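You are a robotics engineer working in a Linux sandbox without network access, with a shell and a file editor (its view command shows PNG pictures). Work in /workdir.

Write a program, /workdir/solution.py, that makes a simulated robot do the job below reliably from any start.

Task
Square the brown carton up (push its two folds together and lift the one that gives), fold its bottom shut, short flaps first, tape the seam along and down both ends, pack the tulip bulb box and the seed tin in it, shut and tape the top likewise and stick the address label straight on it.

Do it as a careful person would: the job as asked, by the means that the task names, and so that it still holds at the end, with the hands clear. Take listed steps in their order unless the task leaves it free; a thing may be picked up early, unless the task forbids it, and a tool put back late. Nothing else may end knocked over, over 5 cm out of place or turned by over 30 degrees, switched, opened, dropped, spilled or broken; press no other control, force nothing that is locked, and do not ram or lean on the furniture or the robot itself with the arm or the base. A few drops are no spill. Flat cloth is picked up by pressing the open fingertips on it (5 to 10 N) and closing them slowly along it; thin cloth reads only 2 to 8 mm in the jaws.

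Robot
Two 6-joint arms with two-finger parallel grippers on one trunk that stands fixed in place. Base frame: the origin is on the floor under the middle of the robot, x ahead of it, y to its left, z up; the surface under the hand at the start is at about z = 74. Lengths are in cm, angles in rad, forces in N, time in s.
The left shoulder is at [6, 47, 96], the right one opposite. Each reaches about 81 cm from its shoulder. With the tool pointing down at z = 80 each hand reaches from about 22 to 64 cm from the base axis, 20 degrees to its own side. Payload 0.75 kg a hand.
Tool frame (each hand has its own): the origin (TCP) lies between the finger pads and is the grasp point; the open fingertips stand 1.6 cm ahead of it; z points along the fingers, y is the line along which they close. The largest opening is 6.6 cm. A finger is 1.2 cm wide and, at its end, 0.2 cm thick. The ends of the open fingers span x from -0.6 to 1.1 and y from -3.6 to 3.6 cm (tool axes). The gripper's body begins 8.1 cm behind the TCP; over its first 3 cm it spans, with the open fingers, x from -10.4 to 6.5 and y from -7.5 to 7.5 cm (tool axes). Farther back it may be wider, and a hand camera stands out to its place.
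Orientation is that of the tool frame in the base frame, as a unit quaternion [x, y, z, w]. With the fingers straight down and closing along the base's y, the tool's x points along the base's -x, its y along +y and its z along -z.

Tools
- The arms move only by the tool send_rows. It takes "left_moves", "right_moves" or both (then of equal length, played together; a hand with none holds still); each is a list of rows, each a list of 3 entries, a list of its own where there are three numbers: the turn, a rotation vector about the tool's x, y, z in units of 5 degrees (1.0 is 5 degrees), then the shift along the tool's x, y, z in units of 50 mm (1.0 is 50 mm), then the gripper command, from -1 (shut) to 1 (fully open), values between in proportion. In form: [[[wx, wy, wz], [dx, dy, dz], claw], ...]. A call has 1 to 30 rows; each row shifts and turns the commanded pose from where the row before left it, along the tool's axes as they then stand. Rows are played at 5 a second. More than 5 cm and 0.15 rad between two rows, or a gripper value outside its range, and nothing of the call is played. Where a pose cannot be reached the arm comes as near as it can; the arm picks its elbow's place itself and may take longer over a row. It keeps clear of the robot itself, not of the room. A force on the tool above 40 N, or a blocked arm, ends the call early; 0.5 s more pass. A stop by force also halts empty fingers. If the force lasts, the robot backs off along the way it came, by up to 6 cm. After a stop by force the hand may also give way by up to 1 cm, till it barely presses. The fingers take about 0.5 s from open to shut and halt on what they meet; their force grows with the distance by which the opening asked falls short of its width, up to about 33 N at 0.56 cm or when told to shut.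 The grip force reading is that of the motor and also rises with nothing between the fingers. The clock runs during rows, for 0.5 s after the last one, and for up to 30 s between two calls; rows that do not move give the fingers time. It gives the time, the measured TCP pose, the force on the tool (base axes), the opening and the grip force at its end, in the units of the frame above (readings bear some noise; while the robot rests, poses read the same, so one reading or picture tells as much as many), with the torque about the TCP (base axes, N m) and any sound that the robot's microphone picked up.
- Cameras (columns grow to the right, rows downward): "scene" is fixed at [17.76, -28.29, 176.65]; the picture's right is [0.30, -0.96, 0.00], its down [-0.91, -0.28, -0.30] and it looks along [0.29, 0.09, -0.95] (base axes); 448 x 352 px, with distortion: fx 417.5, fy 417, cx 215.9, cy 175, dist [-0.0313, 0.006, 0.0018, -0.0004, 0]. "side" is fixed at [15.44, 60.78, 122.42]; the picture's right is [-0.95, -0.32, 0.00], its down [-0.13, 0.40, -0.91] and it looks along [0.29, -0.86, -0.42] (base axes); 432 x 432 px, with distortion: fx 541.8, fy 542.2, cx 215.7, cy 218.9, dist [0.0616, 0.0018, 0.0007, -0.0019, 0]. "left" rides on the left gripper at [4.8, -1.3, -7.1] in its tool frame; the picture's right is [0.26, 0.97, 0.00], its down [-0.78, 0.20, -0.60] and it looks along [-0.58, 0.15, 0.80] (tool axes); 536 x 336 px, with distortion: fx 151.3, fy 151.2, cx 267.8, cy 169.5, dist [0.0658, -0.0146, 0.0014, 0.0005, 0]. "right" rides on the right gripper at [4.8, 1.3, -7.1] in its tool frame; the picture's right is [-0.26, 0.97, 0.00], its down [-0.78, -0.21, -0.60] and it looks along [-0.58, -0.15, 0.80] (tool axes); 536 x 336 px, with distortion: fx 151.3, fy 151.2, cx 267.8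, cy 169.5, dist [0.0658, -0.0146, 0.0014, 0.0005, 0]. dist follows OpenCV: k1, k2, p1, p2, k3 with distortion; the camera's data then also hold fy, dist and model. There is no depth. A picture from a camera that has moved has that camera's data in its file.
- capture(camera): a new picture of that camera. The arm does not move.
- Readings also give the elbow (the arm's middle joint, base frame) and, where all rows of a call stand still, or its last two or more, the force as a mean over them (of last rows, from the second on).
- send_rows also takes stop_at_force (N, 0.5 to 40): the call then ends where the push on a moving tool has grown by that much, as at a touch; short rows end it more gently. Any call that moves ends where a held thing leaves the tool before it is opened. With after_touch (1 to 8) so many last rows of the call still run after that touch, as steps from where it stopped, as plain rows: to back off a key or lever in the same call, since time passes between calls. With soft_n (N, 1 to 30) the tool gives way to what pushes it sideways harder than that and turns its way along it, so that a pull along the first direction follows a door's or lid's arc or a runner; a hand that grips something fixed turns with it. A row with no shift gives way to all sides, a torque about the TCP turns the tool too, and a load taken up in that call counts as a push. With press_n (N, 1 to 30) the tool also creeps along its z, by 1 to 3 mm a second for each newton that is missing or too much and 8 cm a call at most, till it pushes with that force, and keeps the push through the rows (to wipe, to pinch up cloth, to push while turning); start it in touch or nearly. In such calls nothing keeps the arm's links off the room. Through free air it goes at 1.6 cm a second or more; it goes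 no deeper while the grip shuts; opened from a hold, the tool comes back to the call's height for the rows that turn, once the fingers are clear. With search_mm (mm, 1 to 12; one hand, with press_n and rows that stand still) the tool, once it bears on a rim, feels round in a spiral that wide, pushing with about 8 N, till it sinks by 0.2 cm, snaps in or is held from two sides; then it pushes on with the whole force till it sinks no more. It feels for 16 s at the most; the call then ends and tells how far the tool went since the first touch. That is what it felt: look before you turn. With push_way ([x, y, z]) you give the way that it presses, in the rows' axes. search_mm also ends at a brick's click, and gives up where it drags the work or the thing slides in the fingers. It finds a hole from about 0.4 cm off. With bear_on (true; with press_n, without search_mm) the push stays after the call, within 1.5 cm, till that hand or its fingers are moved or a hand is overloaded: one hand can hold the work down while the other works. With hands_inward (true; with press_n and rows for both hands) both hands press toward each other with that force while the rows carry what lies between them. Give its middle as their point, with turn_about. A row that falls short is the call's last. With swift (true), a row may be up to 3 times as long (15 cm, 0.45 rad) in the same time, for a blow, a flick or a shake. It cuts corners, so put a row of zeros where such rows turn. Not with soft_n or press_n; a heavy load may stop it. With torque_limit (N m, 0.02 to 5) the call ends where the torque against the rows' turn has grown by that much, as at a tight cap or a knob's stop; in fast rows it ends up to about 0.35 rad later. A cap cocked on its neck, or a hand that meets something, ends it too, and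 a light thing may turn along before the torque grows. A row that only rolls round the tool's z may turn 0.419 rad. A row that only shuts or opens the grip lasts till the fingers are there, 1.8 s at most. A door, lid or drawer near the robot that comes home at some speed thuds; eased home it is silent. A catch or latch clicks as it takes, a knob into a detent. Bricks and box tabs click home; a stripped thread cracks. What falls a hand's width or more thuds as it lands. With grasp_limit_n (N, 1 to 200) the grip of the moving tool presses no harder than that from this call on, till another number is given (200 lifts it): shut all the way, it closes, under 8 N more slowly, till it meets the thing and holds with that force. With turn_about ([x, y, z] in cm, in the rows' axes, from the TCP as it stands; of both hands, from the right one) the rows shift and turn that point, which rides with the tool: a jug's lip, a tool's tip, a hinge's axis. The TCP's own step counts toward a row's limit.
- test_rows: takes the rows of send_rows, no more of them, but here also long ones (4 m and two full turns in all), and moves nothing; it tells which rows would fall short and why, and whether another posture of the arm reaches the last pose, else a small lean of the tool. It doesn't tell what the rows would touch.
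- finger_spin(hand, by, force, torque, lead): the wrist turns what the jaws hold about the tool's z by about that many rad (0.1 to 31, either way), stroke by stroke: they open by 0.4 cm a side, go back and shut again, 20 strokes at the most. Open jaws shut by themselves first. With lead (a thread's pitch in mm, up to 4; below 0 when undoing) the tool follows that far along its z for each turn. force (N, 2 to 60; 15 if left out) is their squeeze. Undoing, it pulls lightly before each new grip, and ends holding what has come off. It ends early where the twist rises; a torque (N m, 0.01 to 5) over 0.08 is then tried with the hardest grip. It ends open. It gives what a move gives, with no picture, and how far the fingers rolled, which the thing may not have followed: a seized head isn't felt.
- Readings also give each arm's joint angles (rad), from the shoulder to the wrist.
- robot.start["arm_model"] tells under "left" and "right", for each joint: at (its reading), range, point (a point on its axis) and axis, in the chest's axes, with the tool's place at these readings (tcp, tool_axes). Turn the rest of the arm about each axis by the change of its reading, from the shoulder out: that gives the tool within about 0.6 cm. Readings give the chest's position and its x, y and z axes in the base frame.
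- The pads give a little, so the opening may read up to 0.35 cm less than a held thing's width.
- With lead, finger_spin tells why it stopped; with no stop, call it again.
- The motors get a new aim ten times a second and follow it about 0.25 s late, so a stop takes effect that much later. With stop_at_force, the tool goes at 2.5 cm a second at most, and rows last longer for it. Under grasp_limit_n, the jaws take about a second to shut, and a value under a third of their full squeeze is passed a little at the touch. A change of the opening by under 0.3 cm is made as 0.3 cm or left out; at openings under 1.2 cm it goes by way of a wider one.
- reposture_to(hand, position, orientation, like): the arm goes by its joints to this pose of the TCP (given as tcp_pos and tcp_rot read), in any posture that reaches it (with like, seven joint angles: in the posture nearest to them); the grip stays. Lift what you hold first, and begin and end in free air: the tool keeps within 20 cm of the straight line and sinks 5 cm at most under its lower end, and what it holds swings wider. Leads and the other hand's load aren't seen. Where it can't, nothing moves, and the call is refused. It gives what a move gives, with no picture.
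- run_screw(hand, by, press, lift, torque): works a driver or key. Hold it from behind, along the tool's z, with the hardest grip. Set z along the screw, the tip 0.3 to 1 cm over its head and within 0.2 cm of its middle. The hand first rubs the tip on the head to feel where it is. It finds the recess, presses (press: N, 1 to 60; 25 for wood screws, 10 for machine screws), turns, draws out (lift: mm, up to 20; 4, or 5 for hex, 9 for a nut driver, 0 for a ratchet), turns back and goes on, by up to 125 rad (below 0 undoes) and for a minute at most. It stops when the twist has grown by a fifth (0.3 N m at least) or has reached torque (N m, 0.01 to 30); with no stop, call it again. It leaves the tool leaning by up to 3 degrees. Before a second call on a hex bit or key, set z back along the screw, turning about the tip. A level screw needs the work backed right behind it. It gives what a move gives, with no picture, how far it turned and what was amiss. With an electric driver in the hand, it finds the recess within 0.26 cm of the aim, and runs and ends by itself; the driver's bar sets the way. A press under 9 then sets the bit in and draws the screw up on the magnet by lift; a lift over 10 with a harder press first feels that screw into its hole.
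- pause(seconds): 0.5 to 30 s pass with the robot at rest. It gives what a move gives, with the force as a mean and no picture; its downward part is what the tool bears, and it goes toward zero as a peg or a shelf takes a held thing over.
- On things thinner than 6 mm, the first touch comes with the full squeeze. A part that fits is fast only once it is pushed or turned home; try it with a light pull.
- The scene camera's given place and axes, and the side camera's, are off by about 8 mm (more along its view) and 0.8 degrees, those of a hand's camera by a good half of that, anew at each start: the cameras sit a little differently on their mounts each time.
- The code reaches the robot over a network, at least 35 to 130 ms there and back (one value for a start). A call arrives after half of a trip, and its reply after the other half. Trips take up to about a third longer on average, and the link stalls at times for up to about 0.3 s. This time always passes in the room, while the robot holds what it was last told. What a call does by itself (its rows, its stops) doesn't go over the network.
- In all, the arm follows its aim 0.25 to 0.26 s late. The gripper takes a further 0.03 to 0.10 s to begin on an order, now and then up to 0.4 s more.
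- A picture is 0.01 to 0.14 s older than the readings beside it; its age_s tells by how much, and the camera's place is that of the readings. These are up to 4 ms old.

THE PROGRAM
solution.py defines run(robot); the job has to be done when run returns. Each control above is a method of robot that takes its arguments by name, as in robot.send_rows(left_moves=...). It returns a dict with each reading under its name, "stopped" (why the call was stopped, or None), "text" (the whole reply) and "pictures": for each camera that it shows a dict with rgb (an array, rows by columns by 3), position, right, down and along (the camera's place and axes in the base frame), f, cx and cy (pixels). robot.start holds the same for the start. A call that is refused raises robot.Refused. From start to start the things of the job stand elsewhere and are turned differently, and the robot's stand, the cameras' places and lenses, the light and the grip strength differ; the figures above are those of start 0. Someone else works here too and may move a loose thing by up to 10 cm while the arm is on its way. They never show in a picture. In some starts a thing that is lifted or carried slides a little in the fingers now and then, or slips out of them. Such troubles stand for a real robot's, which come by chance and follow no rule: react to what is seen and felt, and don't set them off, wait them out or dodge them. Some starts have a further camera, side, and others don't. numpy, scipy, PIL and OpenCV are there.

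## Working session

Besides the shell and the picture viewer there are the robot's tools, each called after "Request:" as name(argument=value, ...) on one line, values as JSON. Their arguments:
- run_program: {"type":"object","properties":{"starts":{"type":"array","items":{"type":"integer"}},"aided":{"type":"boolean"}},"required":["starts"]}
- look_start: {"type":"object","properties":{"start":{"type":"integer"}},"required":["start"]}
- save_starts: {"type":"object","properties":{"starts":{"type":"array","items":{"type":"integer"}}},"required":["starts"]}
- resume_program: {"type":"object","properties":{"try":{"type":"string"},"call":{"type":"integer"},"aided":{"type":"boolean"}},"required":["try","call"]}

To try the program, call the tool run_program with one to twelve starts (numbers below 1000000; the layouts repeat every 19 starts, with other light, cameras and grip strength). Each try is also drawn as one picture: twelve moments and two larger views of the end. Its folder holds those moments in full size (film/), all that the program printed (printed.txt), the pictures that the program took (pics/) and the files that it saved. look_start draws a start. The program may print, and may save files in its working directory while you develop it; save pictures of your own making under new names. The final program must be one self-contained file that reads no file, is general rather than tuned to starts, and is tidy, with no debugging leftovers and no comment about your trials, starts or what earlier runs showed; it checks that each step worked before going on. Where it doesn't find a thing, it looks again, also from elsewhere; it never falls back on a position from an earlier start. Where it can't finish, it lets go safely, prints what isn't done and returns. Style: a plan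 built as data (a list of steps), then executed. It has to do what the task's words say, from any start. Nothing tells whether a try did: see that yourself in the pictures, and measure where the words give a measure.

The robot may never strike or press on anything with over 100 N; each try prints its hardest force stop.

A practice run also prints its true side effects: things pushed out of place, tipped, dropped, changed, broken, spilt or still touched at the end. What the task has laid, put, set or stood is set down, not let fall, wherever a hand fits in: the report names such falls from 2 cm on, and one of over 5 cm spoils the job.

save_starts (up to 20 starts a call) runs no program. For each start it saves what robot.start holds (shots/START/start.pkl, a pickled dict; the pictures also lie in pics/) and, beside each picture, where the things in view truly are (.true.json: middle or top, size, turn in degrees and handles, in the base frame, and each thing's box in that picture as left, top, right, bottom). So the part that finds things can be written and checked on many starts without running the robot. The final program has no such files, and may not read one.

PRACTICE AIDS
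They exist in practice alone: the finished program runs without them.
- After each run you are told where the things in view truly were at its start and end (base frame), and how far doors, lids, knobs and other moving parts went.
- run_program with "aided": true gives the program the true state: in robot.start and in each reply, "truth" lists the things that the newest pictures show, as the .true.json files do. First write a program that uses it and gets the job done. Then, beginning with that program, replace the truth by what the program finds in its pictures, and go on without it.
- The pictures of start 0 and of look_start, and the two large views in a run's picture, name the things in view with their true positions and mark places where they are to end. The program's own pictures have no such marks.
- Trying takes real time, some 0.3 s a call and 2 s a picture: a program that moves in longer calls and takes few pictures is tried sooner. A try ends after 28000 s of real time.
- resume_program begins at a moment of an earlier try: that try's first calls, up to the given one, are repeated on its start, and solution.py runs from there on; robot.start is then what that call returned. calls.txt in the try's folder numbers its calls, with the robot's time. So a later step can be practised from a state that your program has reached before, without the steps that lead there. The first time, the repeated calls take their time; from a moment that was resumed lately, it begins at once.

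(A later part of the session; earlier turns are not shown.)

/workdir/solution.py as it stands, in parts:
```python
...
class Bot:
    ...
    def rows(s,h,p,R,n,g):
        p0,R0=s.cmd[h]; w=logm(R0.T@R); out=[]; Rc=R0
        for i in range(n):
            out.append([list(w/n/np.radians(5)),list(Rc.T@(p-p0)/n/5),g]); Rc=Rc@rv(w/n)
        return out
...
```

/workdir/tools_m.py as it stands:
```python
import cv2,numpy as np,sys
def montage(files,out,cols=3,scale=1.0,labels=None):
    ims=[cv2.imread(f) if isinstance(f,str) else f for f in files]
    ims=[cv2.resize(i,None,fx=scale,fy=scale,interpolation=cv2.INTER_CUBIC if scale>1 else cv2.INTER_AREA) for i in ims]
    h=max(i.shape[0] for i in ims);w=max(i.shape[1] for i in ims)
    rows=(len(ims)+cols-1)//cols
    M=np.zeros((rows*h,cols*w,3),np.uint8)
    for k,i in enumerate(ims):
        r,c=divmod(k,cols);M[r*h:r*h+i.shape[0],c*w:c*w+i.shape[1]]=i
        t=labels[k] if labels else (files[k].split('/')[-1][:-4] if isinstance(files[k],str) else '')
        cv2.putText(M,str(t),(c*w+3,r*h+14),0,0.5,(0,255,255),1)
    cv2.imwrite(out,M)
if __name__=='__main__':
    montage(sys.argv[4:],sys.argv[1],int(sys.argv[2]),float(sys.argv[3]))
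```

View /workdir/v/a.png

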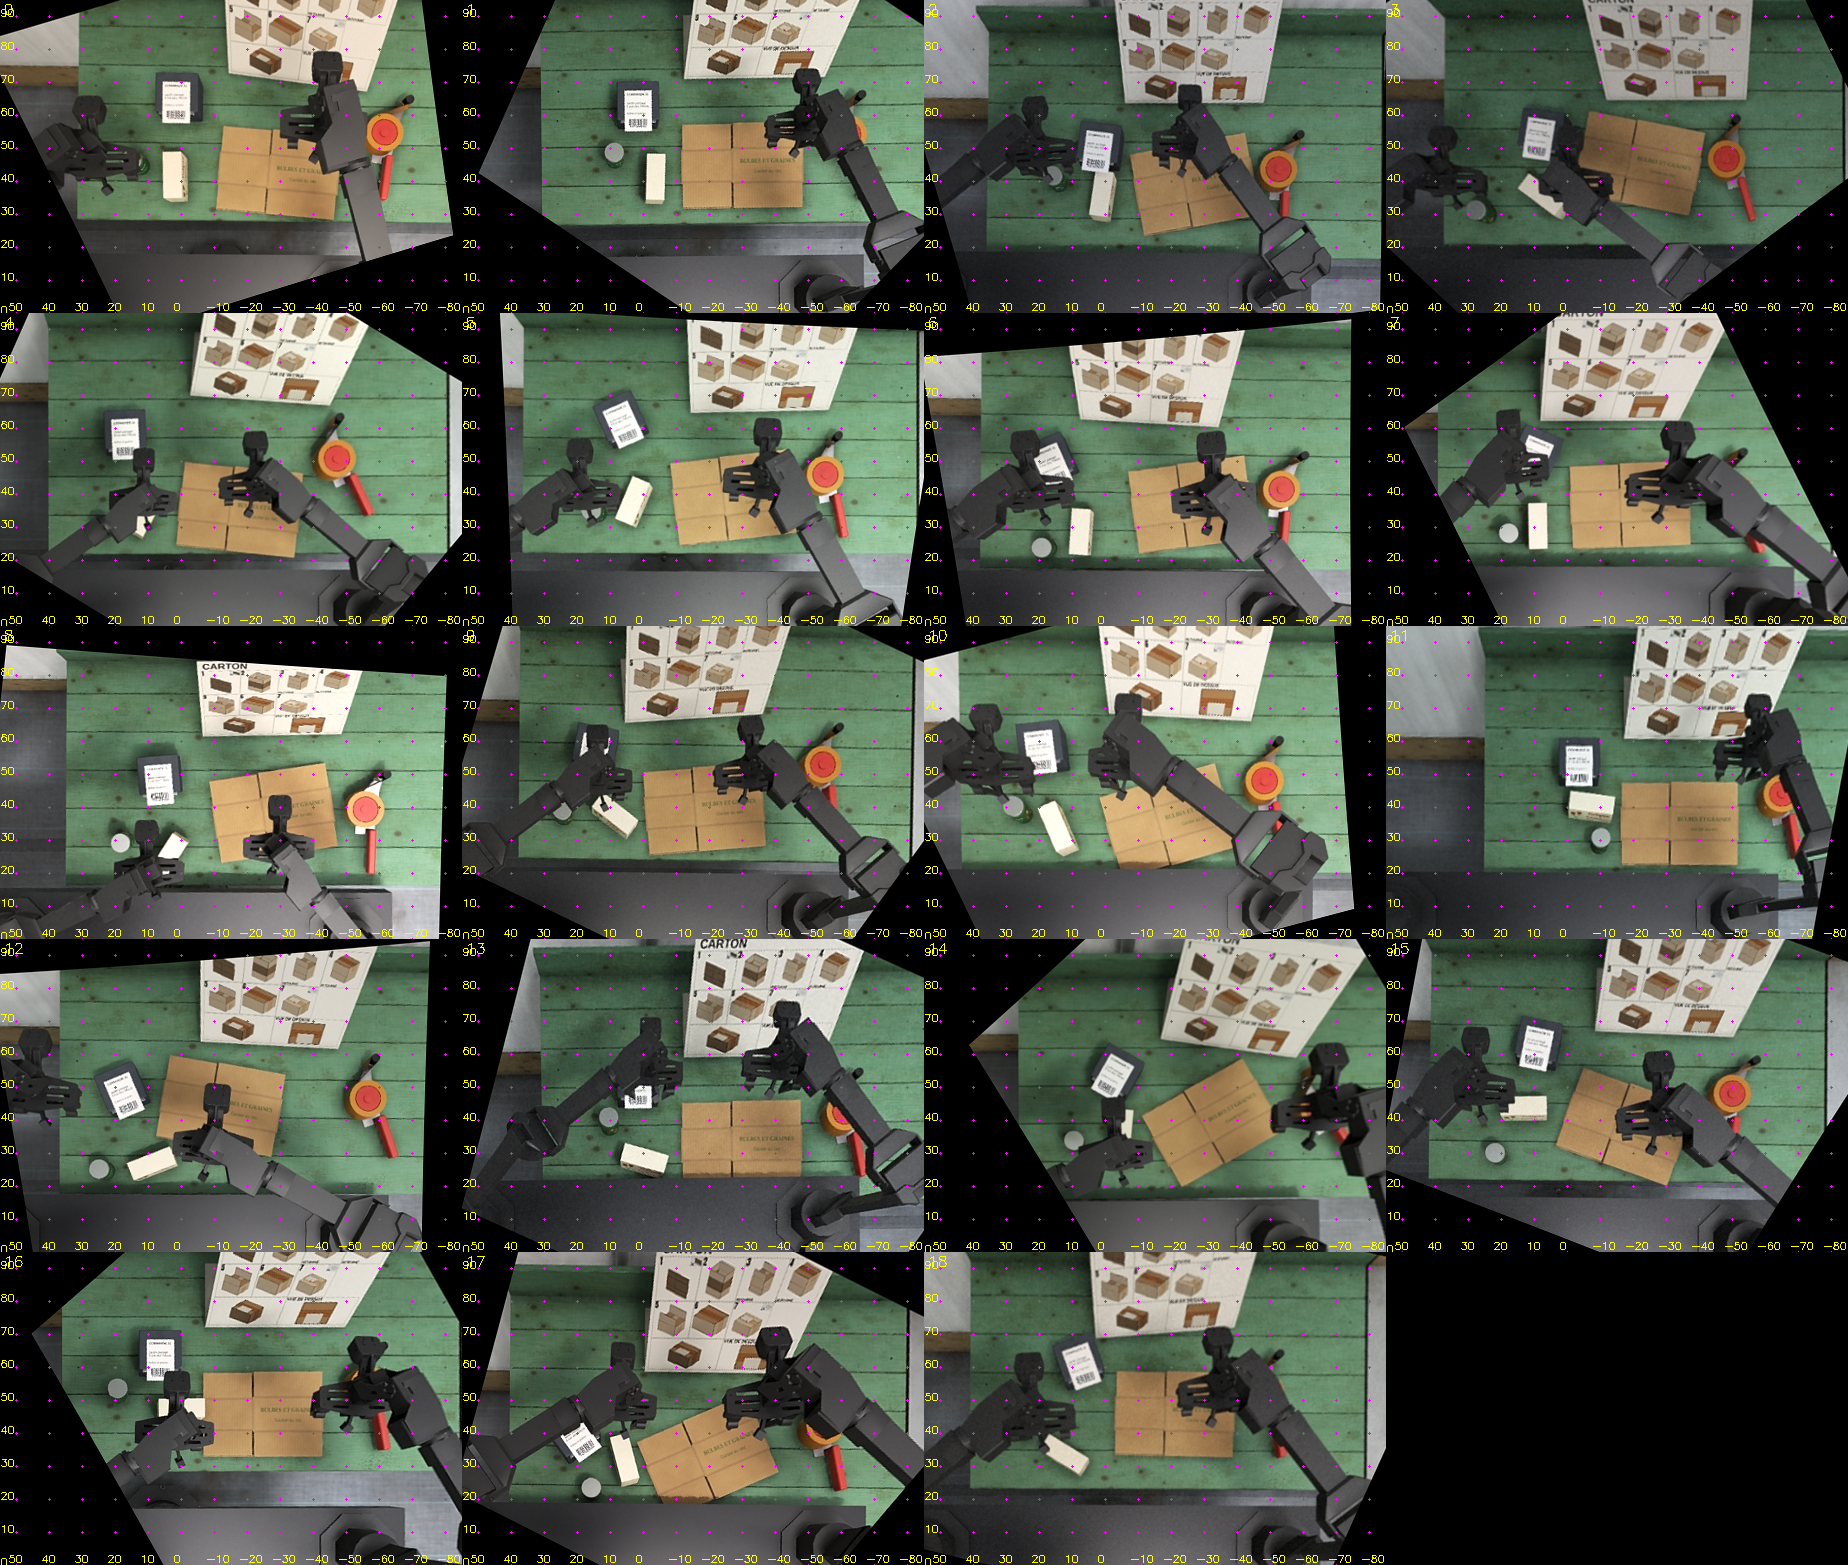

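```bash
cd /workdir; cat > lib0.py <<'E'
import numpy as np, cv2, time, json
from scipy.spatial.transform import Rotation as Rot
np.set_printoptions(suppress=True,precision=2,linewidth=200)
A=lambda *v: np.array(v,float)
rad=np.radians; deg=np.degrees
X,Y,Z=np.eye(3)
def unit(v):
    v=np.asarray(v,float); return v/np.linalg.norm(v)
def frame(z,y):
    z=unit(z); y=np.asarray(y,float); y=unit(y-z*(y@z)); return np.column_stack([np.cross(y,z),y,z])
def frame_zx(z,x):
    z=unit(z); x=np.asarray(x,float); x=unit(x-z*(x@z)); return np.column_stack([x,np.cross(z,x),z])
def rv(v): return cv2.Rodrigues(np.asarray(v,float))[0]
def logm(R): return Rot.from_matrix(R).as_rotvec()
def rx(a): c,s=np.cos(a),np.sin(a); return np.array([[1,0,0],[0,c,-s],[0,s,c]])
def ry(a): c,s=np.cos(a),np.sin(a); return np.array([[c,0,s],[0,1,0],[-s,0,c]])
def rz(a): c,s=np.cos(a),np.sin(a); return np.array([[c,-s,0],[s,c,0],[0,0,1]])
def aim(az,pitch,roll=0):
    """tool pointing at azimuth az, pitch below horizontal, rolled (deg); roll 0: jaws close horizontally, bulky side up"""
    return rz(rad(az))@ry(rad(90+pitch))@rz(rad(roll))
SH={'left':A(6,47,96),'right':A(6,-47,96)}
LO=A(-3.054,-1.815,0.035,-3.054,-1.8326,-3.054); HI=A(3.054,1.2217,3.1067,3.054,2.199,3.054)
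SG={'left':A(-1,1,1,-1,1,-1),'right':np.ones(6)}
L1=np.hypot(5.955,30); A1=np.arctan2(5.955,30); L2=30.; L3=20.
def fk(h,q,full=False):
    R=rz(q[0])@ry(q[1]); e=SH[h]+R@A(5.955,0,30); R=R@ry(q[2]-np.pi/2); w=e+L2*R[:,0]
    R=R@rx(q[3])@ry(q[4])@rx(q[5])@ry(np.pi/2)
    return (w+L3*R[:,2],R,e,w) if full else (w+L3*R[:,2],R)
def ik(h,p,R,near=None):
    w=np.asarray(p)-L3*R[:,2]-SH[h]; r=np.hypot(w[0],w[1]); d=np.hypot(r,w[2])
    if d>L1+L2-1e-6 or d<8: return None
    q0=np.arctan2(w[1],w[0])
    a=np.arctan2(r,w[2])-np.arccos((L1*L1+d*d-L2*L2)/(2*L1*d))
    q1=a-A1; q2=np.pi-np.arccos((L1*L1+L2*L2-d*d)/(2*L1*L2))+A1
    M=(rz(q0)@ry(q1+q2-np.pi/2)).T@R@ry(-np.pi/2)
    b=np.arccos(np.clip(M[0,0],-1,1)); a=np.arctan2(M[1,0],-M[2,0]); c=np.arctan2(M[0,1],M[0,2])
    wrap=lambda x:(x+np.pi)%(2*np.pi)-np.pi
    S=[A(q0,q1,q2,a,b,c),A(q0,q1,q2,wrap(a+np.pi),-b,wrap(c+np.pi))]
    if near is None: return min(S,key=lambda q:abs(q[3]))
    for q in S: q[[3,5]]=near[[3,5]]+wrap(q[[3,5]]-near[[3,5]])
    return min(S,key=lambda q:np.abs(q-near).sum())
def margin(q): return -9 if q is None else min((q-LO).min(),(HI-q).min(),q[2]-A1-0.15)

class Bot:
    def __init__(s,robot):
        s.r=robot; s.last=robot.start; s.cmd={}; s.grip={}; s.qc={}; s.quiet=False
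        for h in ('left','right'):
            s.sync(h); s.grip[h]=1. if s.last[h+'_gripper_width']>6.4 else -1.
    def sync(s,h): s.cmd[h]=s.pose(h); s.qc[h]=s.q(h)
    def q(s,h): return np.delete(s.last[h+'_joint angles'],2)*SG[h]
    def pose(s,h):
        return np.array(s.last[h+'_tcp_pos'],float),Rot.from_quat(s.last[h+'_tcp_rot']).as_matrix()
    def line(s,h,p,R,n):
        p0,R0=s.cmd[h]; w=logm(R0.T@R)
        return [(p0+(np.asarray(p)-p0)*i/n,R0@rv(w*i/n)) for i in range(1,n+1)]
    def play(s,hold=0,kw={},**P):
        """P[hand]=list of (p,R[,g])"""
        M={}; n=max(len(v) for v in P.values())+hold
        for h,path in P.items():
            path=list(path)+[path[-1]]*(n-len(path)); rows=[]; q=s.qc[h]
            for t in path:
                p0,R0=s.cmd[h]; p=np.array(t[0],float)
                if len(t)>2: s.grip[h]=t[2]
                q2=ik(h,p,t[1],q)
                if margin(q2)<0: raise RuntimeError(f'{h} unreachable {p} {q2}')
                q=q2
                rows.append([[float(v) for v in logm(R0.T@t[1])/rad(5)],[float(v) for v in R0.T@(p-p0)/5],float(s.grip[h])]); s.cmd[h]=(p,t[1])
            M[h+'_moves']=rows; s.qc[h]=q
        for i in range(0,n,30):
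            s.last=s.r.send_rows(**{k:v[i:i+30] for k,v in M.items()},**kw)
            if s.last['stopped']: break
        for h in P:
            p,R=s.pose(h)
            if not s.quiet or s.last['stopped']: print(h[0],'t',s.last['t'],'cmd',s.cmd[h][0].round(1),'err',(p-s.cmd[h][0]).round(2),deg(logm(R@s.cmd[h][1].T)).round(1),'F',s.last[h+'_ft_force'],'w',s.last[h+'_gripper_width'],s.last['stopped'] or '',s.extra())
            if s.last['stopped']: s.sync(h)
        return s.last
    def extra(s):
        return ' | '.join(l for l in s.last['text'].split('\n') if not l.startswith(('t:','left_','right_','chest','left joints','right joints')))
    def go(s,step=3,astep=0.13,hold=0,kw={},**T):
        n=1
        for h,t in T.items():
            p0,R0=s.cmd[h]
            n=max(n,int(np.ceil(np.linalg.norm(np.array(t[0])-p0)/step)),int(np.ceil(np.linalg.norm(logm(R0.T@t[1]))/astep)))
        return s.play(hold,kw,**{h:[k+tuple(t[2:]) for k in s.line(h,t[0],t[1],n)] for h,t in T.items()})
    def jgo(s,hold=0,**T):
        Q={h:ik(h,t[0],t[1],s.qc[h]) for h,t in T.items()}
        for h in T:
            if margin(Q[h])<0: Q[h]=ik(h,T[h][0],T[h][1])
            if margin(Q[h])<0: raise RuntimeError(f'{h} unreachable {T[h][0]} {Q[h]}')
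        n=1
        while True:
            P={h:[fk(h,s.qc[h]+(Q[h]-s.qc[h])*i/n)+tuple(T[h][2:]) for i in range(1,n+1)] for h in T}
            if all(np.linalg.norm(a[0]-b[0])<4.5 and np.linalg.norm(logm(a[1].T@b[1]))<0.14 for h in T for a,b in zip([s.cmd[h]]+P[h],P[h])) and all(np.abs(Q[h]-s.qc[h]).max()/n<0.25 for h in T): break
            n+=1
        return s.play(hold,{},**P)
    def jaws(s,kw={},hold=1,**G): return s.play(hold,kw,**{h:[s.cmd[h]+(g,)] for h,g in G.items()})
    def snap(s,*cams):
        for c in cams: r=s.r.capture(camera=c)
        s.truth={t['name']:t for t in r.get('truth',[])} if isinstance(r.get('truth'),list) else r.get('truth')
        return r['pictures'][cams[-1]]
E
python3 - <<'E'
from lib0 import *
import pickle
d=pickle.load(open('shots/0/start.pkl','rb'))
for h in SH:
    q=np.delete(d[h+'_joint angles'],2)*SG[h]; p,R=fk(h,q); print(p,d[h+'_tcp_pos'],deg(logm(R.T@Rot.from_quat(d[h+'_tcp_rot']).as_matrix())),q,ik(h,p,R))
print(aim(0,90))
E
cat > body.py <<'E'
def run(robot):
    b=Bot(robot)
    r=robot.test_rows(right_moves=[[[0,0,0],[0,0,1],1]]); print(r)
    r=robot.test_rows(right_moves=[[[0,0,0],[-10,0,1],1]]); print(r)
    b.jgo(right=([66,-36,98],aim(0,-5)),left=([25,30,100],aim(-40,90)));b.snap('right')
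    print(b.truth)
    b.jgo(right=([72,-36,104],aim(0,5)));b.snap('right')
    b.jgo(right=([40,-61.4,90],aim(-7,90)));b.snap('right')
    b.go(right=([41,-61.5,76.6],aim(-7,90)));b.snap('right')
    b.jaws(right=-1,hold=4)
    b.go(right=([41,-61.5,95],aim(-7,90)));b.snap('right','scene')
    b.jgo(right=([35,-15,100],aim(70,90)));b.snap('right','scene','side')
    b.jgo(left=([38,12,108],aim(-90,50)));b.snap('left')
    b.jgo(left=([47,9,104],aim(-120,30)));b.snap('left')
    b.jgo(left=([45,14,98],aim(-90,0)));b.snap('left')
    b.jgo(left=([30,11,100],aim(-30,20)));b.snap('left')
    b.jgo(left=([25,30,100],aim(-40,90)))
    b.jgo(right=([28,0,105],aim(70,75)));b.snap('right','scene','side')
    b.jgo(right=([28,-10,130],aim(70,40)));b.snap('right','scene')
E
cat lib0.py body.py > solution.py
```

```text
[ 34.86   5.16 102.67] [34.86, 5.17, 102.72] [0.02 0.   0.06] [-0.97  0.59  0.81 -0.    1.76 -0.96] [-0.97  0.59  0.82 -0.    1.76 -0.96]
[ 40.04 -36.88 109.02] [40.04, -36.91, 109.01] [-0.    0.04  0.1 ] [ 0.29  0.    1.47 -0.    1.69  0.29] [ 0.29  0.    1.47 -0.    1.69  0.29]
[[-1.  0.  0.]
 [ 0.  1.  0.]
 [-0.  0. -1.]]
```

Request:
run_program(starts=[0], aided=true)

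```text
start 0: the program ran to its end; ended at 35 s after 34 calls; force stops 0; side effects: order gun is still touched; picture: runs/003_start0/film.png
truly, at the start (base frame, cm): brown carton middle [43.0, -22.6, 74.2], turned -95.0 degrees; tulip bulb box middle [40.0, 0.0, 77.5], turned 1.0 degrees; brown carton inside top [38.6, -22.2, 81.8], turned -95.0 degrees; seed tin middle [44.1, 11.4, 77.7], turned -57.0 degrees; address label middle [60.1, -1.1, 81.5], turned -90.0 degrees; brown carton back wall middle [41.8, -37.5, 75.1], turned to 178.0 degrees (shut 90.0, open 0.0); brown carton back bottom flap middle [32.9, -36.8, 75.1], turned to 0.0 degrees (shut 90.0, open 0.0); brown carton back top flap middle [50.7, -38.2, 75.1], turned to 0.0 degrees (shut 90.0, open 0.0); brown carton left bottom flap middle [34.8, -18.9, 74.8], turned to 0.0 degrees (shut 90.0, open 0.0); label feeder middle [62.7, -1.1, 77.7], turned -90.0 degrees; brown carton front bottom flap middle [34.2, -21.8, 74.2], turned to 0.0 degrees (shut 90.0, open 0.0); brown carton left wall middle [43.3, -19.6, 74.8], turned to 2.0 degrees (shut 90.0, open 0.0); brown carton front top flap middle [51.9, -23.3, 74.2], turned to 0.0 degrees (shut 90.0, open 0.0); brown carton left top flap middle [51.7, -20.3, 74.8], turned to 0.0 degrees (shut 90.0, open 0.0); red tape gun middle [49.5, -60.9, 76.9], turned -7.0 degrees
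truly, at the end (base frame, cm): brown carton middle [43.0, -22.6, 74.2], turned -95.0 degrees; tulip bulb box middle [37.8, 8.2, 77.5], turned -16.0 degrees; brown carton inside top [38.6, -22.2, 81.8], turned -95.0 degrees; seed tin middle [44.0, 11.9, 77.7], turned -56.0 degrees; address label middle [60.1, -1.1, 81.5], turned -90.0 degrees; red tape gun middle [27.9, -3.3, 121.3], turned 71.0 degrees
truly, parts that move: brown carton back wall turns from 90 (shut) to 0 (open) degrees: 178 at the start, 178 to 178 on the way, 178 at the end; brown carton back bottom flap turns from 90 (shut) to 0 (open) degrees: 0 at the start, 0 to 0 on the way, 0 at the end; brown carton back top flap turns from 90 (shut) to 0 (open) degrees: 0 at the start, 0 to 0 on the way, 0 at the end; brown carton left bottom flap turns from 90 (shut) to 0 (open) degrees: 0 at the start, 0 to 0 on the way, 0 at the end; brown carton front bottom flap turns from 90 (shut) to 0 (open) degrees: 0 at the start, 0 to 0 on the way, 0 at the end; brown carton left wall turns from 90 (shut) to 0 (open) degrees: 2 at the start, 2 to 2 on the way, 2 at the end; brown carton front top flap turns from 90 (shut) to 0 (open) degrees: 0 at the start, 0 to 0 on the way, 0 at the end; brown carton left top flap turns from 90 (shut) to 0 (open) degrees: 0 at the start, 0 to 0 on the way, 0 at the end
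: -7.0, 'tilt': 0, 'foot_top_z': [74.0, 79.8], 'handles': [[40.0, -61.4, 76.9]]}, 'brown carton left wall': {'name': 'brown carton left wall', 'centre': [43.3, -19.6, 74.8], 'moves': 'turns', 'axis': [-1.0, 0.08, 0.0], 'pivot': [42.7, -27.0, 74.9], 'now': 2.0, 'shut_open': [90.0, 0.0]}, 'brown carton back bottom flap': {'name': 'brown carton back bottom flap', 'centre': [32.9, -36.8, 75.1], 'handles': [[29.7, -39.9, 75.1]], 'moves': 'turns', 'axis': [-0.08, -1.0, 0.0], 'pivot': [36.8, -37.1, 75.1], 'now': 0.0, 'shut_open': [90.0, 0.0]}, 'label feeder': {'name': 'label feeder', 'centre': [62.7, -1.1, 77.7], 'size': [12.0, 11.8, 7.5], 'yaw': -90.0, 'tilt': 0, 'foot_top_z': [74.0, 81.5]}, 'brown carton front bottom flap': {'name': 'brown carton front bottom flap', 'centre': [34.2, -21.8, 74.2], 'handles': [[31.5, -18.2, 74.2]], 'moves': 'turns', 'axis': [0.08, 1.0, 0.0], 'pivot': [38.0, -22.2, 74.2], 'now': 0.0, 'shut_open': [90.0, 0.0]}, 'brown carton left bottom flap': {'name': 'brown carton left bottom flap', 'centre': [34.8, -18.9, 74.8], 'handles': [[31.6, -21.0, 74.9]], 'moves': 'turns', 'axis': [-0.08, -1.0, 0.03], 'pivot': [38.6, -19.2, 74.8], 'now': 0.0, 'shut_open': [90.0, 0.0]}}
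r t 4.8 cmd [ 72. -36. 104.] err [ 0.05  0.32 -2.02] [-0.6  1.6  0.1] F [0.1, 0.1, -2.8] w 6.59  
r t 8.0 cmd [ 40.  -61.4  90. ] err [ 0.39  0.29 -0.54] [ 0.9 -0.1  0.3] F [4.3, -2.4, -1.1] w 6.59  
r t 9.7 cmd [ 41.  -61.5  76.6] err [0.42 0.   0.32] [ 0.4 -0.6  0.2] F [1.6, -0.7, 1.1] w 6.59  
r t 11.7 cmd [ 41.  -61.5  76.6] err [0.34 0.12 0.19] [ 0.4 -0.5  0.2] F [-1.7, 0.7, 2.9] w 2.18  
r t 13.6 cmd [ 41.  -61.5  95. ] err [-0.23  0.37 -1.37] [1.3 1.9 0.3] F [1.1, 0.5, -6.0] w 2.18  
r t 16.7 cmd [ 35. -15. 100.] err [-0.16 -0.24 -0.23] [-1.  -0.2 -0.5] F [-3.7, -4.4, -4.5] w 2.18  
l t 19.2 cmd [ 38.  12. 108.] err [-0.46  0.34  0.  ] [-0.   0.2 -0.3] F [-3.0, 1.9, -0.4] w 6.59  
l t 21.1 cmd [ 47.   9. 104.] err [-0.06  0.13  0.13] [ 0.3 -0.   0.4] F [-6.4, 2.8, -1.3] w 6.59  
l t 23.1 cmd [45. 14. 98.] err [-0.12 -0.18 -0.63] [-0.1  1.1 -0.6] F [4.3, -2.1, -3.5] w 6.59  
l t 26.9 cmd [ 30.  11. 100.] err [-0.1  -0.08 -0.22] [ 0.3  0.1 -0.1] F [1.1, -3.9, -1.3] w 6.59  
l t 30.9 cmd [ 25.  30. 100.] err [-0.22  0.01 -0.3 ] [-0.2  0.4 -0.2] F [0.1, -1.1, -2.9] w 6.59  
r t 32.3 cmd [ 28.   0. 105.] err [-0.45 -0.29 -0.92] [-2.2 -0.2  0.9] F [-3.8, -6.4, -6.4] w 2.18  
r t 34.4 cmd [ 28. -10. 130.] err [ 0.17  0.66 -1.65] [-2.8  0.5  0.1] F [0.0, 2.6, -3.6] w 2.18
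```

```bash
cd /workdir; head -3 runs/003_start0/printed.txt | cut -c1-600; ls runs/003_start0/pics/*.png | xargs -n1 basename | tr '\n' ' '; python3 tools_m.py v/a.png 3 1.2 $(ls runs/003_start0/pics/*.png | grep -v 000_)
```

```text
{'stopped': None, 'text': 'every row is in reach', 'every row is in reach': '', 'truth': [{'name': 'brown carton', 'centre': [43.0, -22.6, 74.2], 'size': [21.0, 10.1, 0.4], 'yaw': -95.0, 'tilt': 0, 'foot_top_z': [74.0, 74.3]}, {'name': 'tulip bulb box', 'centre': [40.0, 0.0, 77.5], 'size': [13.0, 5.2, 7.0], 'yaw': 1.0, 'tilt': 0, 'foot_top_z': [74.0, 81.0]}, {'name': 'brown carton inside', 'top': [38.6, -22.2, 81.8], 'size': [19.8, 13.8], 'yaw': -95.0}, {'name': 'seed tin', 'centre': [44.1, 11.4, 77.7], 'size': [5.5, 5.5, 7.5], 'yaw': -57.0, 'tilt': 0, 'foot_top_z': [74.0, 81.5]}, {'name': 'ad
{'stopped': None, 'text': 'right hand would fall short: row 1 (row 1: the arm is stretched; short by 33.6 cm and 0.0 rad; no clear posture reaches the last pose from here)', 'right hand would fall short': 'row 1 (row 1: the arm is stretched; short by 33.6 cm and 0.0 rad; no clear posture reaches the last pose from here)', 'truth': [{'name': 'brown carton', 'centre': [43.0, -22.6, 74.2], 'size': [21.0, 10.1, 0.4], 'yaw': -95.0, 'tilt': 0, 'foot_top_z': [74.0, 74.3]}, {'name': 'tulip bulb box', 'centre': [40.0, 0.0, 77.5], 'size': [13.0, 5.2, 7.0], 'yaw': 1.0, 'tilt': 0, 'foot_top_z': [74.0, 81.
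r t 3.6 cmd [ 66. -36.  98.] err [0.25 0.31 0.58] [0.6 0.1 0.3] F [0.6, 0.2, 1.5] w 6.59  
000_left.png 000_right.png 000_scene.png 000_side.png 004_right.png 006_right.png 009_right.png 011_right.png 015_right.png 016_scene.png 018_right.png 019_scene.png 020_side.png 022_left.png 024_left.png 027_left.png 029_left.png 033_right.png 034_scene.png 035_side.png 037_right.png 038_scene.png 
```

View /workdir/v/a.png

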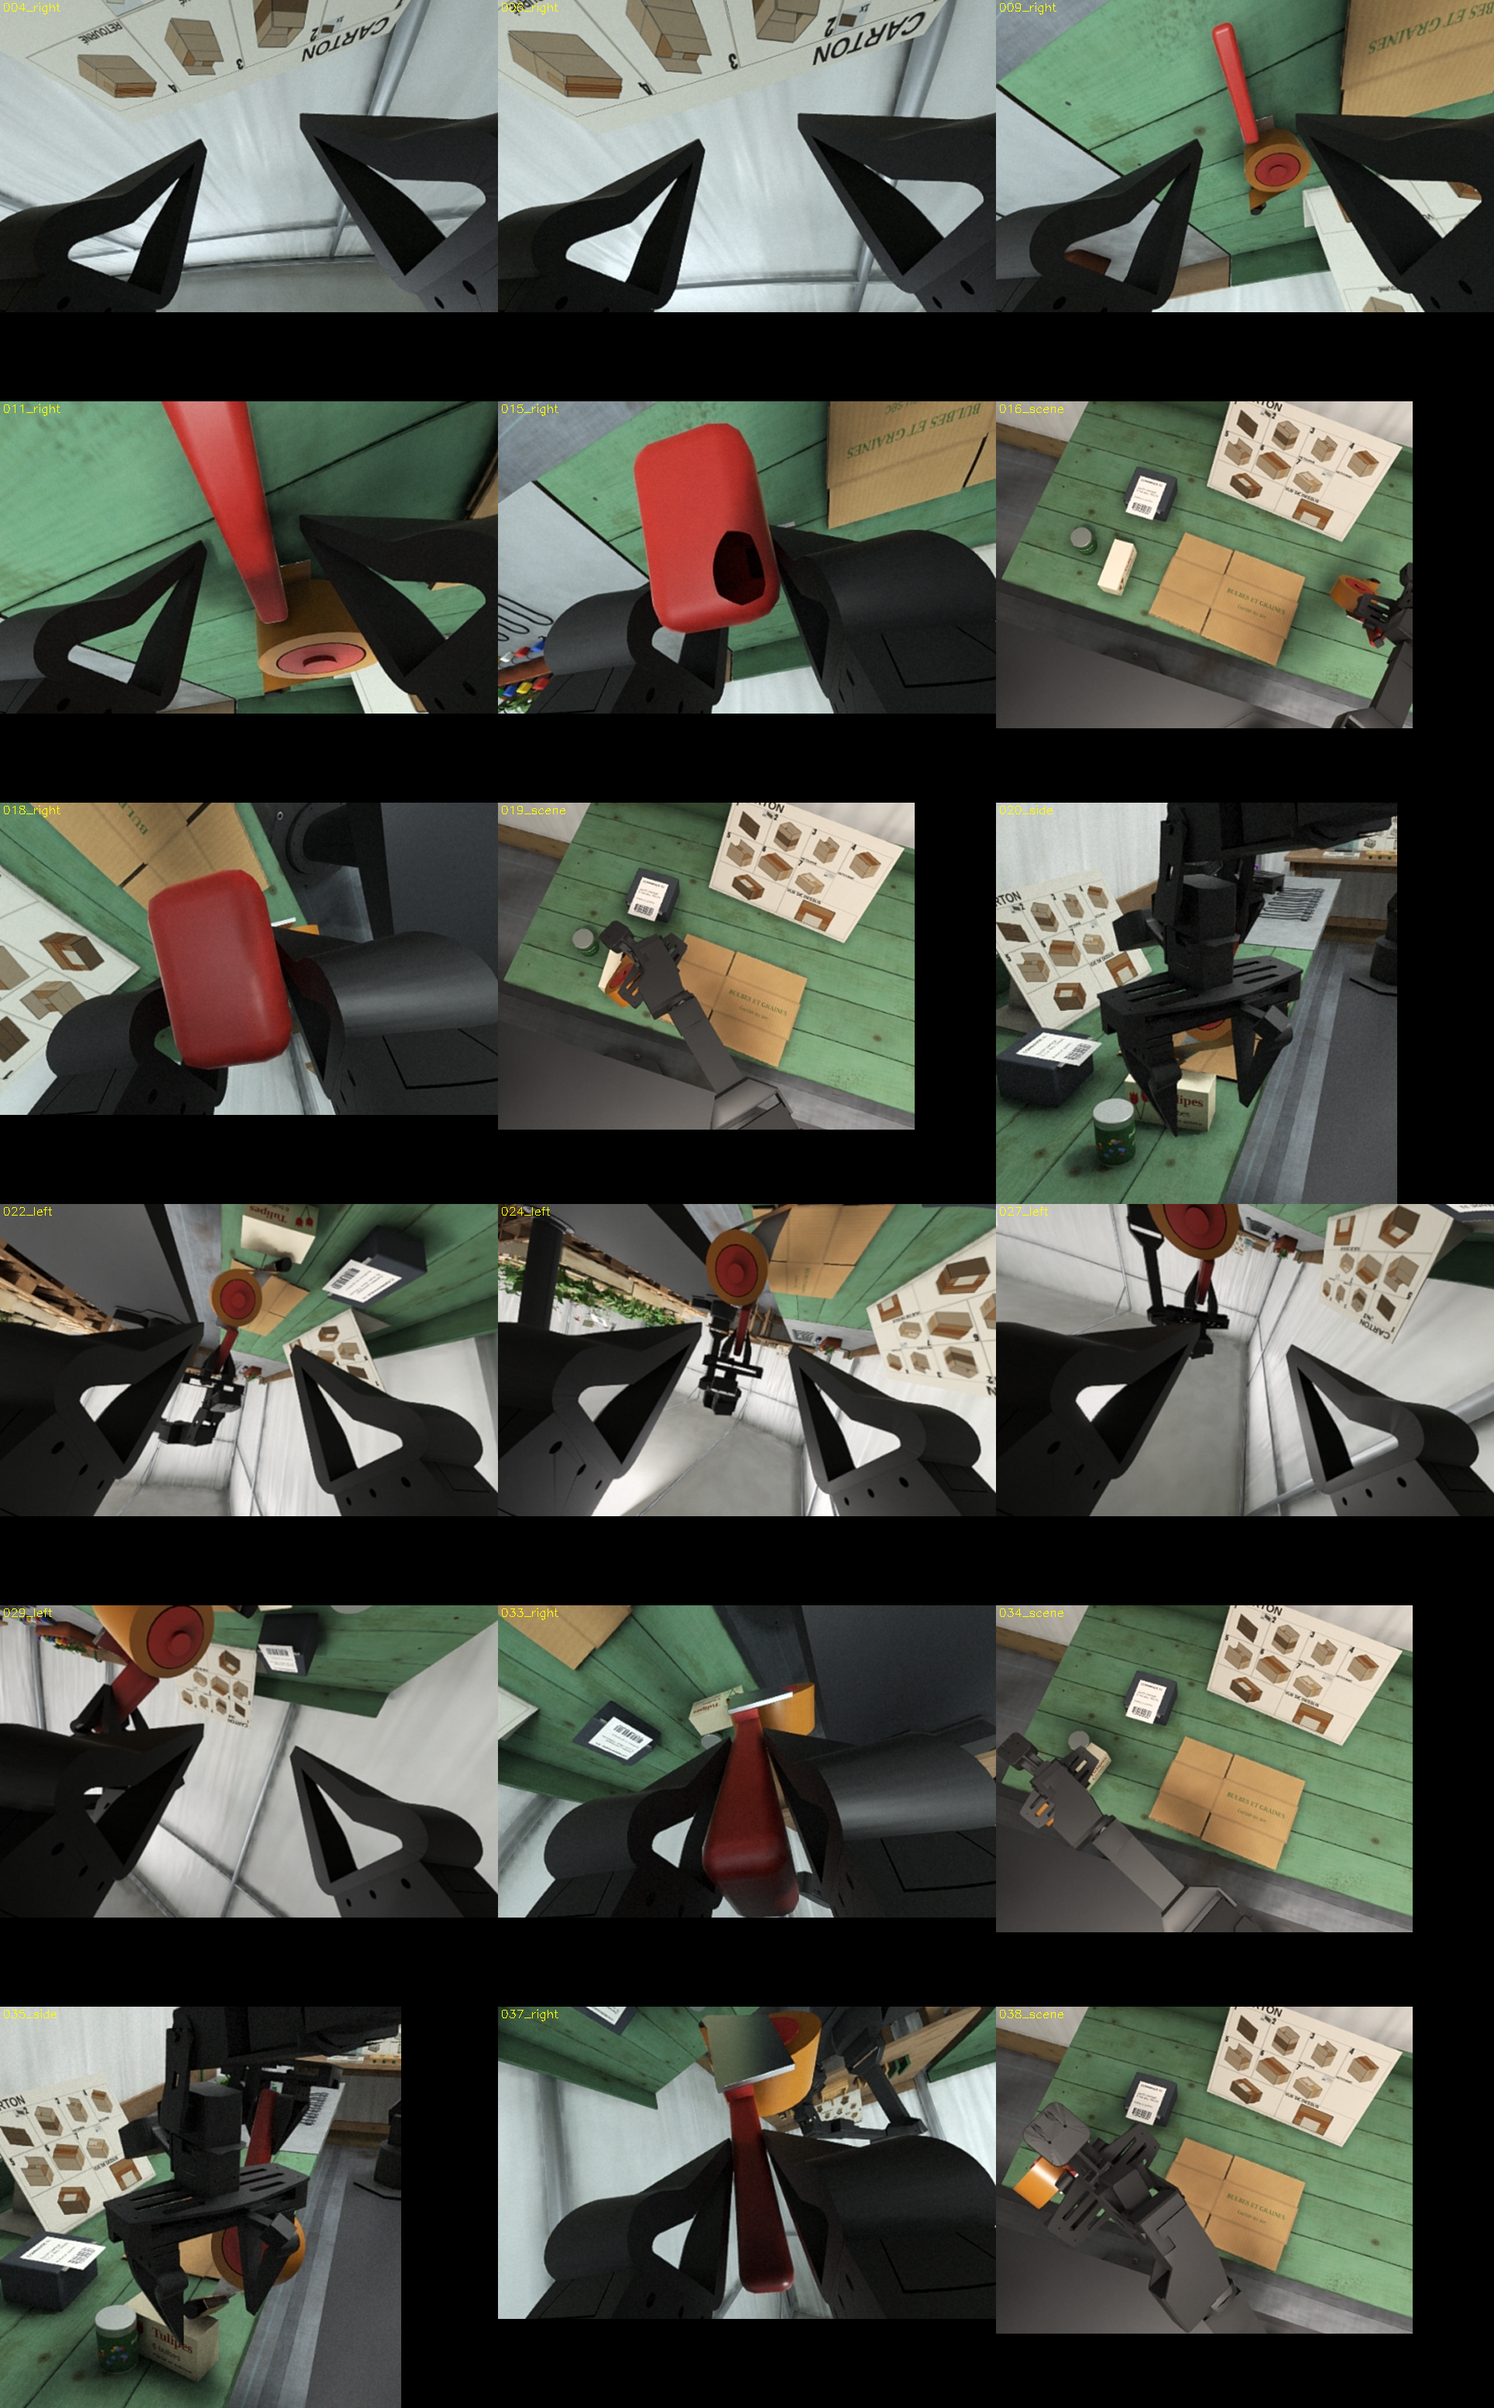

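```bash
cd /workdir; grep -ho '{"name": "red tape gun[^}]*}' shots/8/pics/*.true.json | head -1; cat > body.py <<'E'
CAM=A(4.8,1.3,-7.1)
def view(b,target,az,pitch,roll,d,off=A(-.15,-.1,1)):
    R=aim(az,pitch,roll); p=A(*target)-R@(CAM+unit(off)*d)
    print('tip z',(p+R@A(0,3.6,1.6))[2],(p+R@A(0,-3.6,1.6))[2])
    b.jgo(right=(p+A(0,0,7),R)); b.go(right=(p,R)); b.snap('right')
def run(robot):
    b=Bot(robot); b.quiet=True
    b.jgo(left=([25,30,100],aim(-40,90)))
    view(b,[70,-28,88],20,25,0,26,A(-.25,-.05,1))
    view(b,[66,-28,82],20,35,0,20,A(-.25,-.05,1))
    b.jgo(right=([40,-50,100],aim(0,90)));b.snap('right');print(b.truth['red tape gun'])
    N=[49,-59,77]
    view(b,N,0,90,0,13)
    view(b,N,-90,90,0,13)
    view(b,N,-90,55,0,12)
    view(b,N,-120,50,0,12)
    view(b,N,0,90,0,20)
    view(b,N,90,90,0,13)
    view(b,N,90,55,0,12)
    view(b,N,120,50,0,12)
    view(b,[36,-56,77],90,60,0,16)
E
cat lib0.py body.py > solution.py
```

```text
(no output)
```

Request:
run_program(starts=[8], aided=true)

```text
start 8: the program ran to its end; ended at 43 s after 36 calls; force stops 0; side effects: none; picture: runs/004_start8/film.png
truly, at the start (base frame, cm): brown carton middle [38.8, -20.0, 74.2], turned -81.0 degrees; tulip bulb box middle [27.4, 3.6, 77.5], turned -33.0 degrees; brown carton inside top [34.4, -20.7, 81.8], turned -81.0 degrees; seed tin middle [31.5, 17.3, 77.7], turned -39.0 degrees; address label middle [48.3, 6.1, 81.5], turned -85.0 degrees; brown carton left bottom flap middle [30.0, -18.3, 74.8], turned to 0.0 degrees (shut 90.0, open 0.0); brown carton front bottom flap middle [30.1, -21.4, 74.2], turned to 0.0 degrees (shut 90.0, open 0.0); brown carton left wall middle [38.4, -17.1, 74.8], turned to 2.0 degrees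 (shut 90.0, open 0.0); brown carton back bottom flap middle [32.3, -36.2, 75.1], turned to 0.0 degrees (shut 90.0, open 0.0); brown carton back wall middle [41.1, -34.9, 75.1], turned to 178.0 degrees (shut 90.0, open 0.0); brown carton right bottom flap middle [33.1, -39.1, 74.4], turned to -0.0 degrees (shut 90.0, open 0.0); label feeder middle [50.9, 6.3, 77.7], turned -85.0 degrees; brown carton left top flap middle [46.8, -15.8, 74.8], turned to 0.0 degrees (shut 90.0, open 0.0); brown carton right wall middle [41.5, -37.9, 74.4], turned to 2.0 degrees (shut 90.0, open 0.0); brown carton front top flap middle [47.6, -18.7, 74.2], turned to 0.0 degrees (shut 90.0, open 0.0); brown carton back top flap middle [49.9, -33.5, 75.1], turned to 0.0 degrees (shut 90.0, open 0.0)
truly, at the end (base frame, cm): brown carton middle [38.8, -20.0, 74.2], turned -81.0 degrees; tulip bulb box middle [27.4, 3.6, 77.5], turned -33.0 degrees; brown carton inside top [34.4, -20.7, 81.8], turned -81.0 degrees; seed tin middle [31.5, 17.3, 77.7], turned -39.0 degrees; address label middle [48.3, 6.1, 81.5], turned -85.0 degrees; red tape gun middle [37.5, -54.9, 76.9], turned -2.0 degrees; brown carton right bottom flap middle [33.1, -39.1, 74.4], turned to -0.0 degrees (shut 90.0, open 0.0); brown carton right wall middle [41.5, -37.9, 74.4], turned to 2.0 degrees (shut 90.0, open 0.0); brown carton back bottom flap middle [32.3, -36.2, 75.1], turned to 0.0 degrees (shut 90.0, open 0.0); brown carton back wall middle [41.1, -34.9, 75.1], turned to 178.0 degrees (shut 90.0, open 0.0); brown carton right top flap middle [49.9, -36.6, 74.4], turned to -0.0 degrees (shut 90.0, open 0.0); brown carton back top flap middle [49.9, -33.5, 75.1], turned to 0.0 degrees (shut 90.0, open 0.0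); brown carton front bottom flap middle [30.1, -21.4, 74.2], turned to 0.0 degrees (shut 90.0, open 0.0); brown carton left bottom flap middle [30.0, -18.3, 74.8], turned to 0.0 degrees (shut 90.0, open 0.0); label feeder middle [50.9, 6.3, 77.7], turned -85.0 degrees; brown carton left wall middle [38.4, -17.1, 74.8], turned to 2.0 degrees (shut 90.0, open 0.0)
truly, parts that move: brown carton left bottom flap turns from 90 (shut) to 0 (open) degrees: 0 at the start, 0 to 0 on the way, 0 at the end; brown carton front bottom flap turns from 90 (shut) to 0 (open) degrees: 0 at the start, 0 to 0 on the way, 0 at the end; brown carton left wall turns from 90 (shut) to 0 (open) degrees: 2 at the start, 2 to 2 on the way, 2 at the end; brown carton back bottom flap turns from 90 (shut) to 0 (open) degrees: 0 at the start, 0 to 0 on the way, 0 at the end; brown carton back wall turns from 90 (shut) to 0 (open) degrees: 178 at the start, 178 to 178 on the way, 178 at the end; brown carton right bottom flap turns from 90 (shut) to 0 (open) degrees: -0 at the start, -0 to -0 on the way, -0 at the end; brown carton left top flap turns from 90 (shut) to 0 (open) degrees: 0 at the start, 0 to 0 on the way, 0 at the end; brown carton right wall turns from 90 (shut) to 0 (open) degrees: 2 at the start, 2 to 2 on the way, 2 at the end
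tip z 93.61257952875029 93.61257952875029
tip z 88.08895785156419 88.08895785156419
{'name': 'red tape gun', 'centre': [37.5, -54.9, 76.9], 'size': [30.7, 12.5, 5.8], 'yaw': -2.0, 'tilt': 0, 'foot_top_z': [74.0, 79.8], 'handles': [[28.1, -56.3, 76.9]]}
tip z 81.0937636139332 81.0937636139332
tip z 81.0937636139332 81.0937636139332
tip z 81.28436634054668 81.28436634054668
tip z 81.32883136045605 81.32883136045605
tip z 87.98271325220492 87.98271325220492
tip z 81.0937636139332 81.0937636139332
tip z 81.28436634054668 81.28436634054668
tip z 81.32883136045605 81.32883136045605
tip z 84.32119994539435 84.32119994539435
```

```bash
cd /workdir; python3 - <<'E'
from vt import *; from tools_m import *; import glob
F=[f for f in sorted(glob.glob('runs/004_start8/pics/*.png')) if '000_' not in f]
montage([cv2.imread(f)[::-1,::-1].copy() for f in F[:2]],'v/a.png',2,1.7,['a','b'])
montage([cv2.imread(f)[0:200,160:400] for f in F[3:]],'v/b.png',3,2.3,list(range(9)))
E
```

```text
(no output)
```

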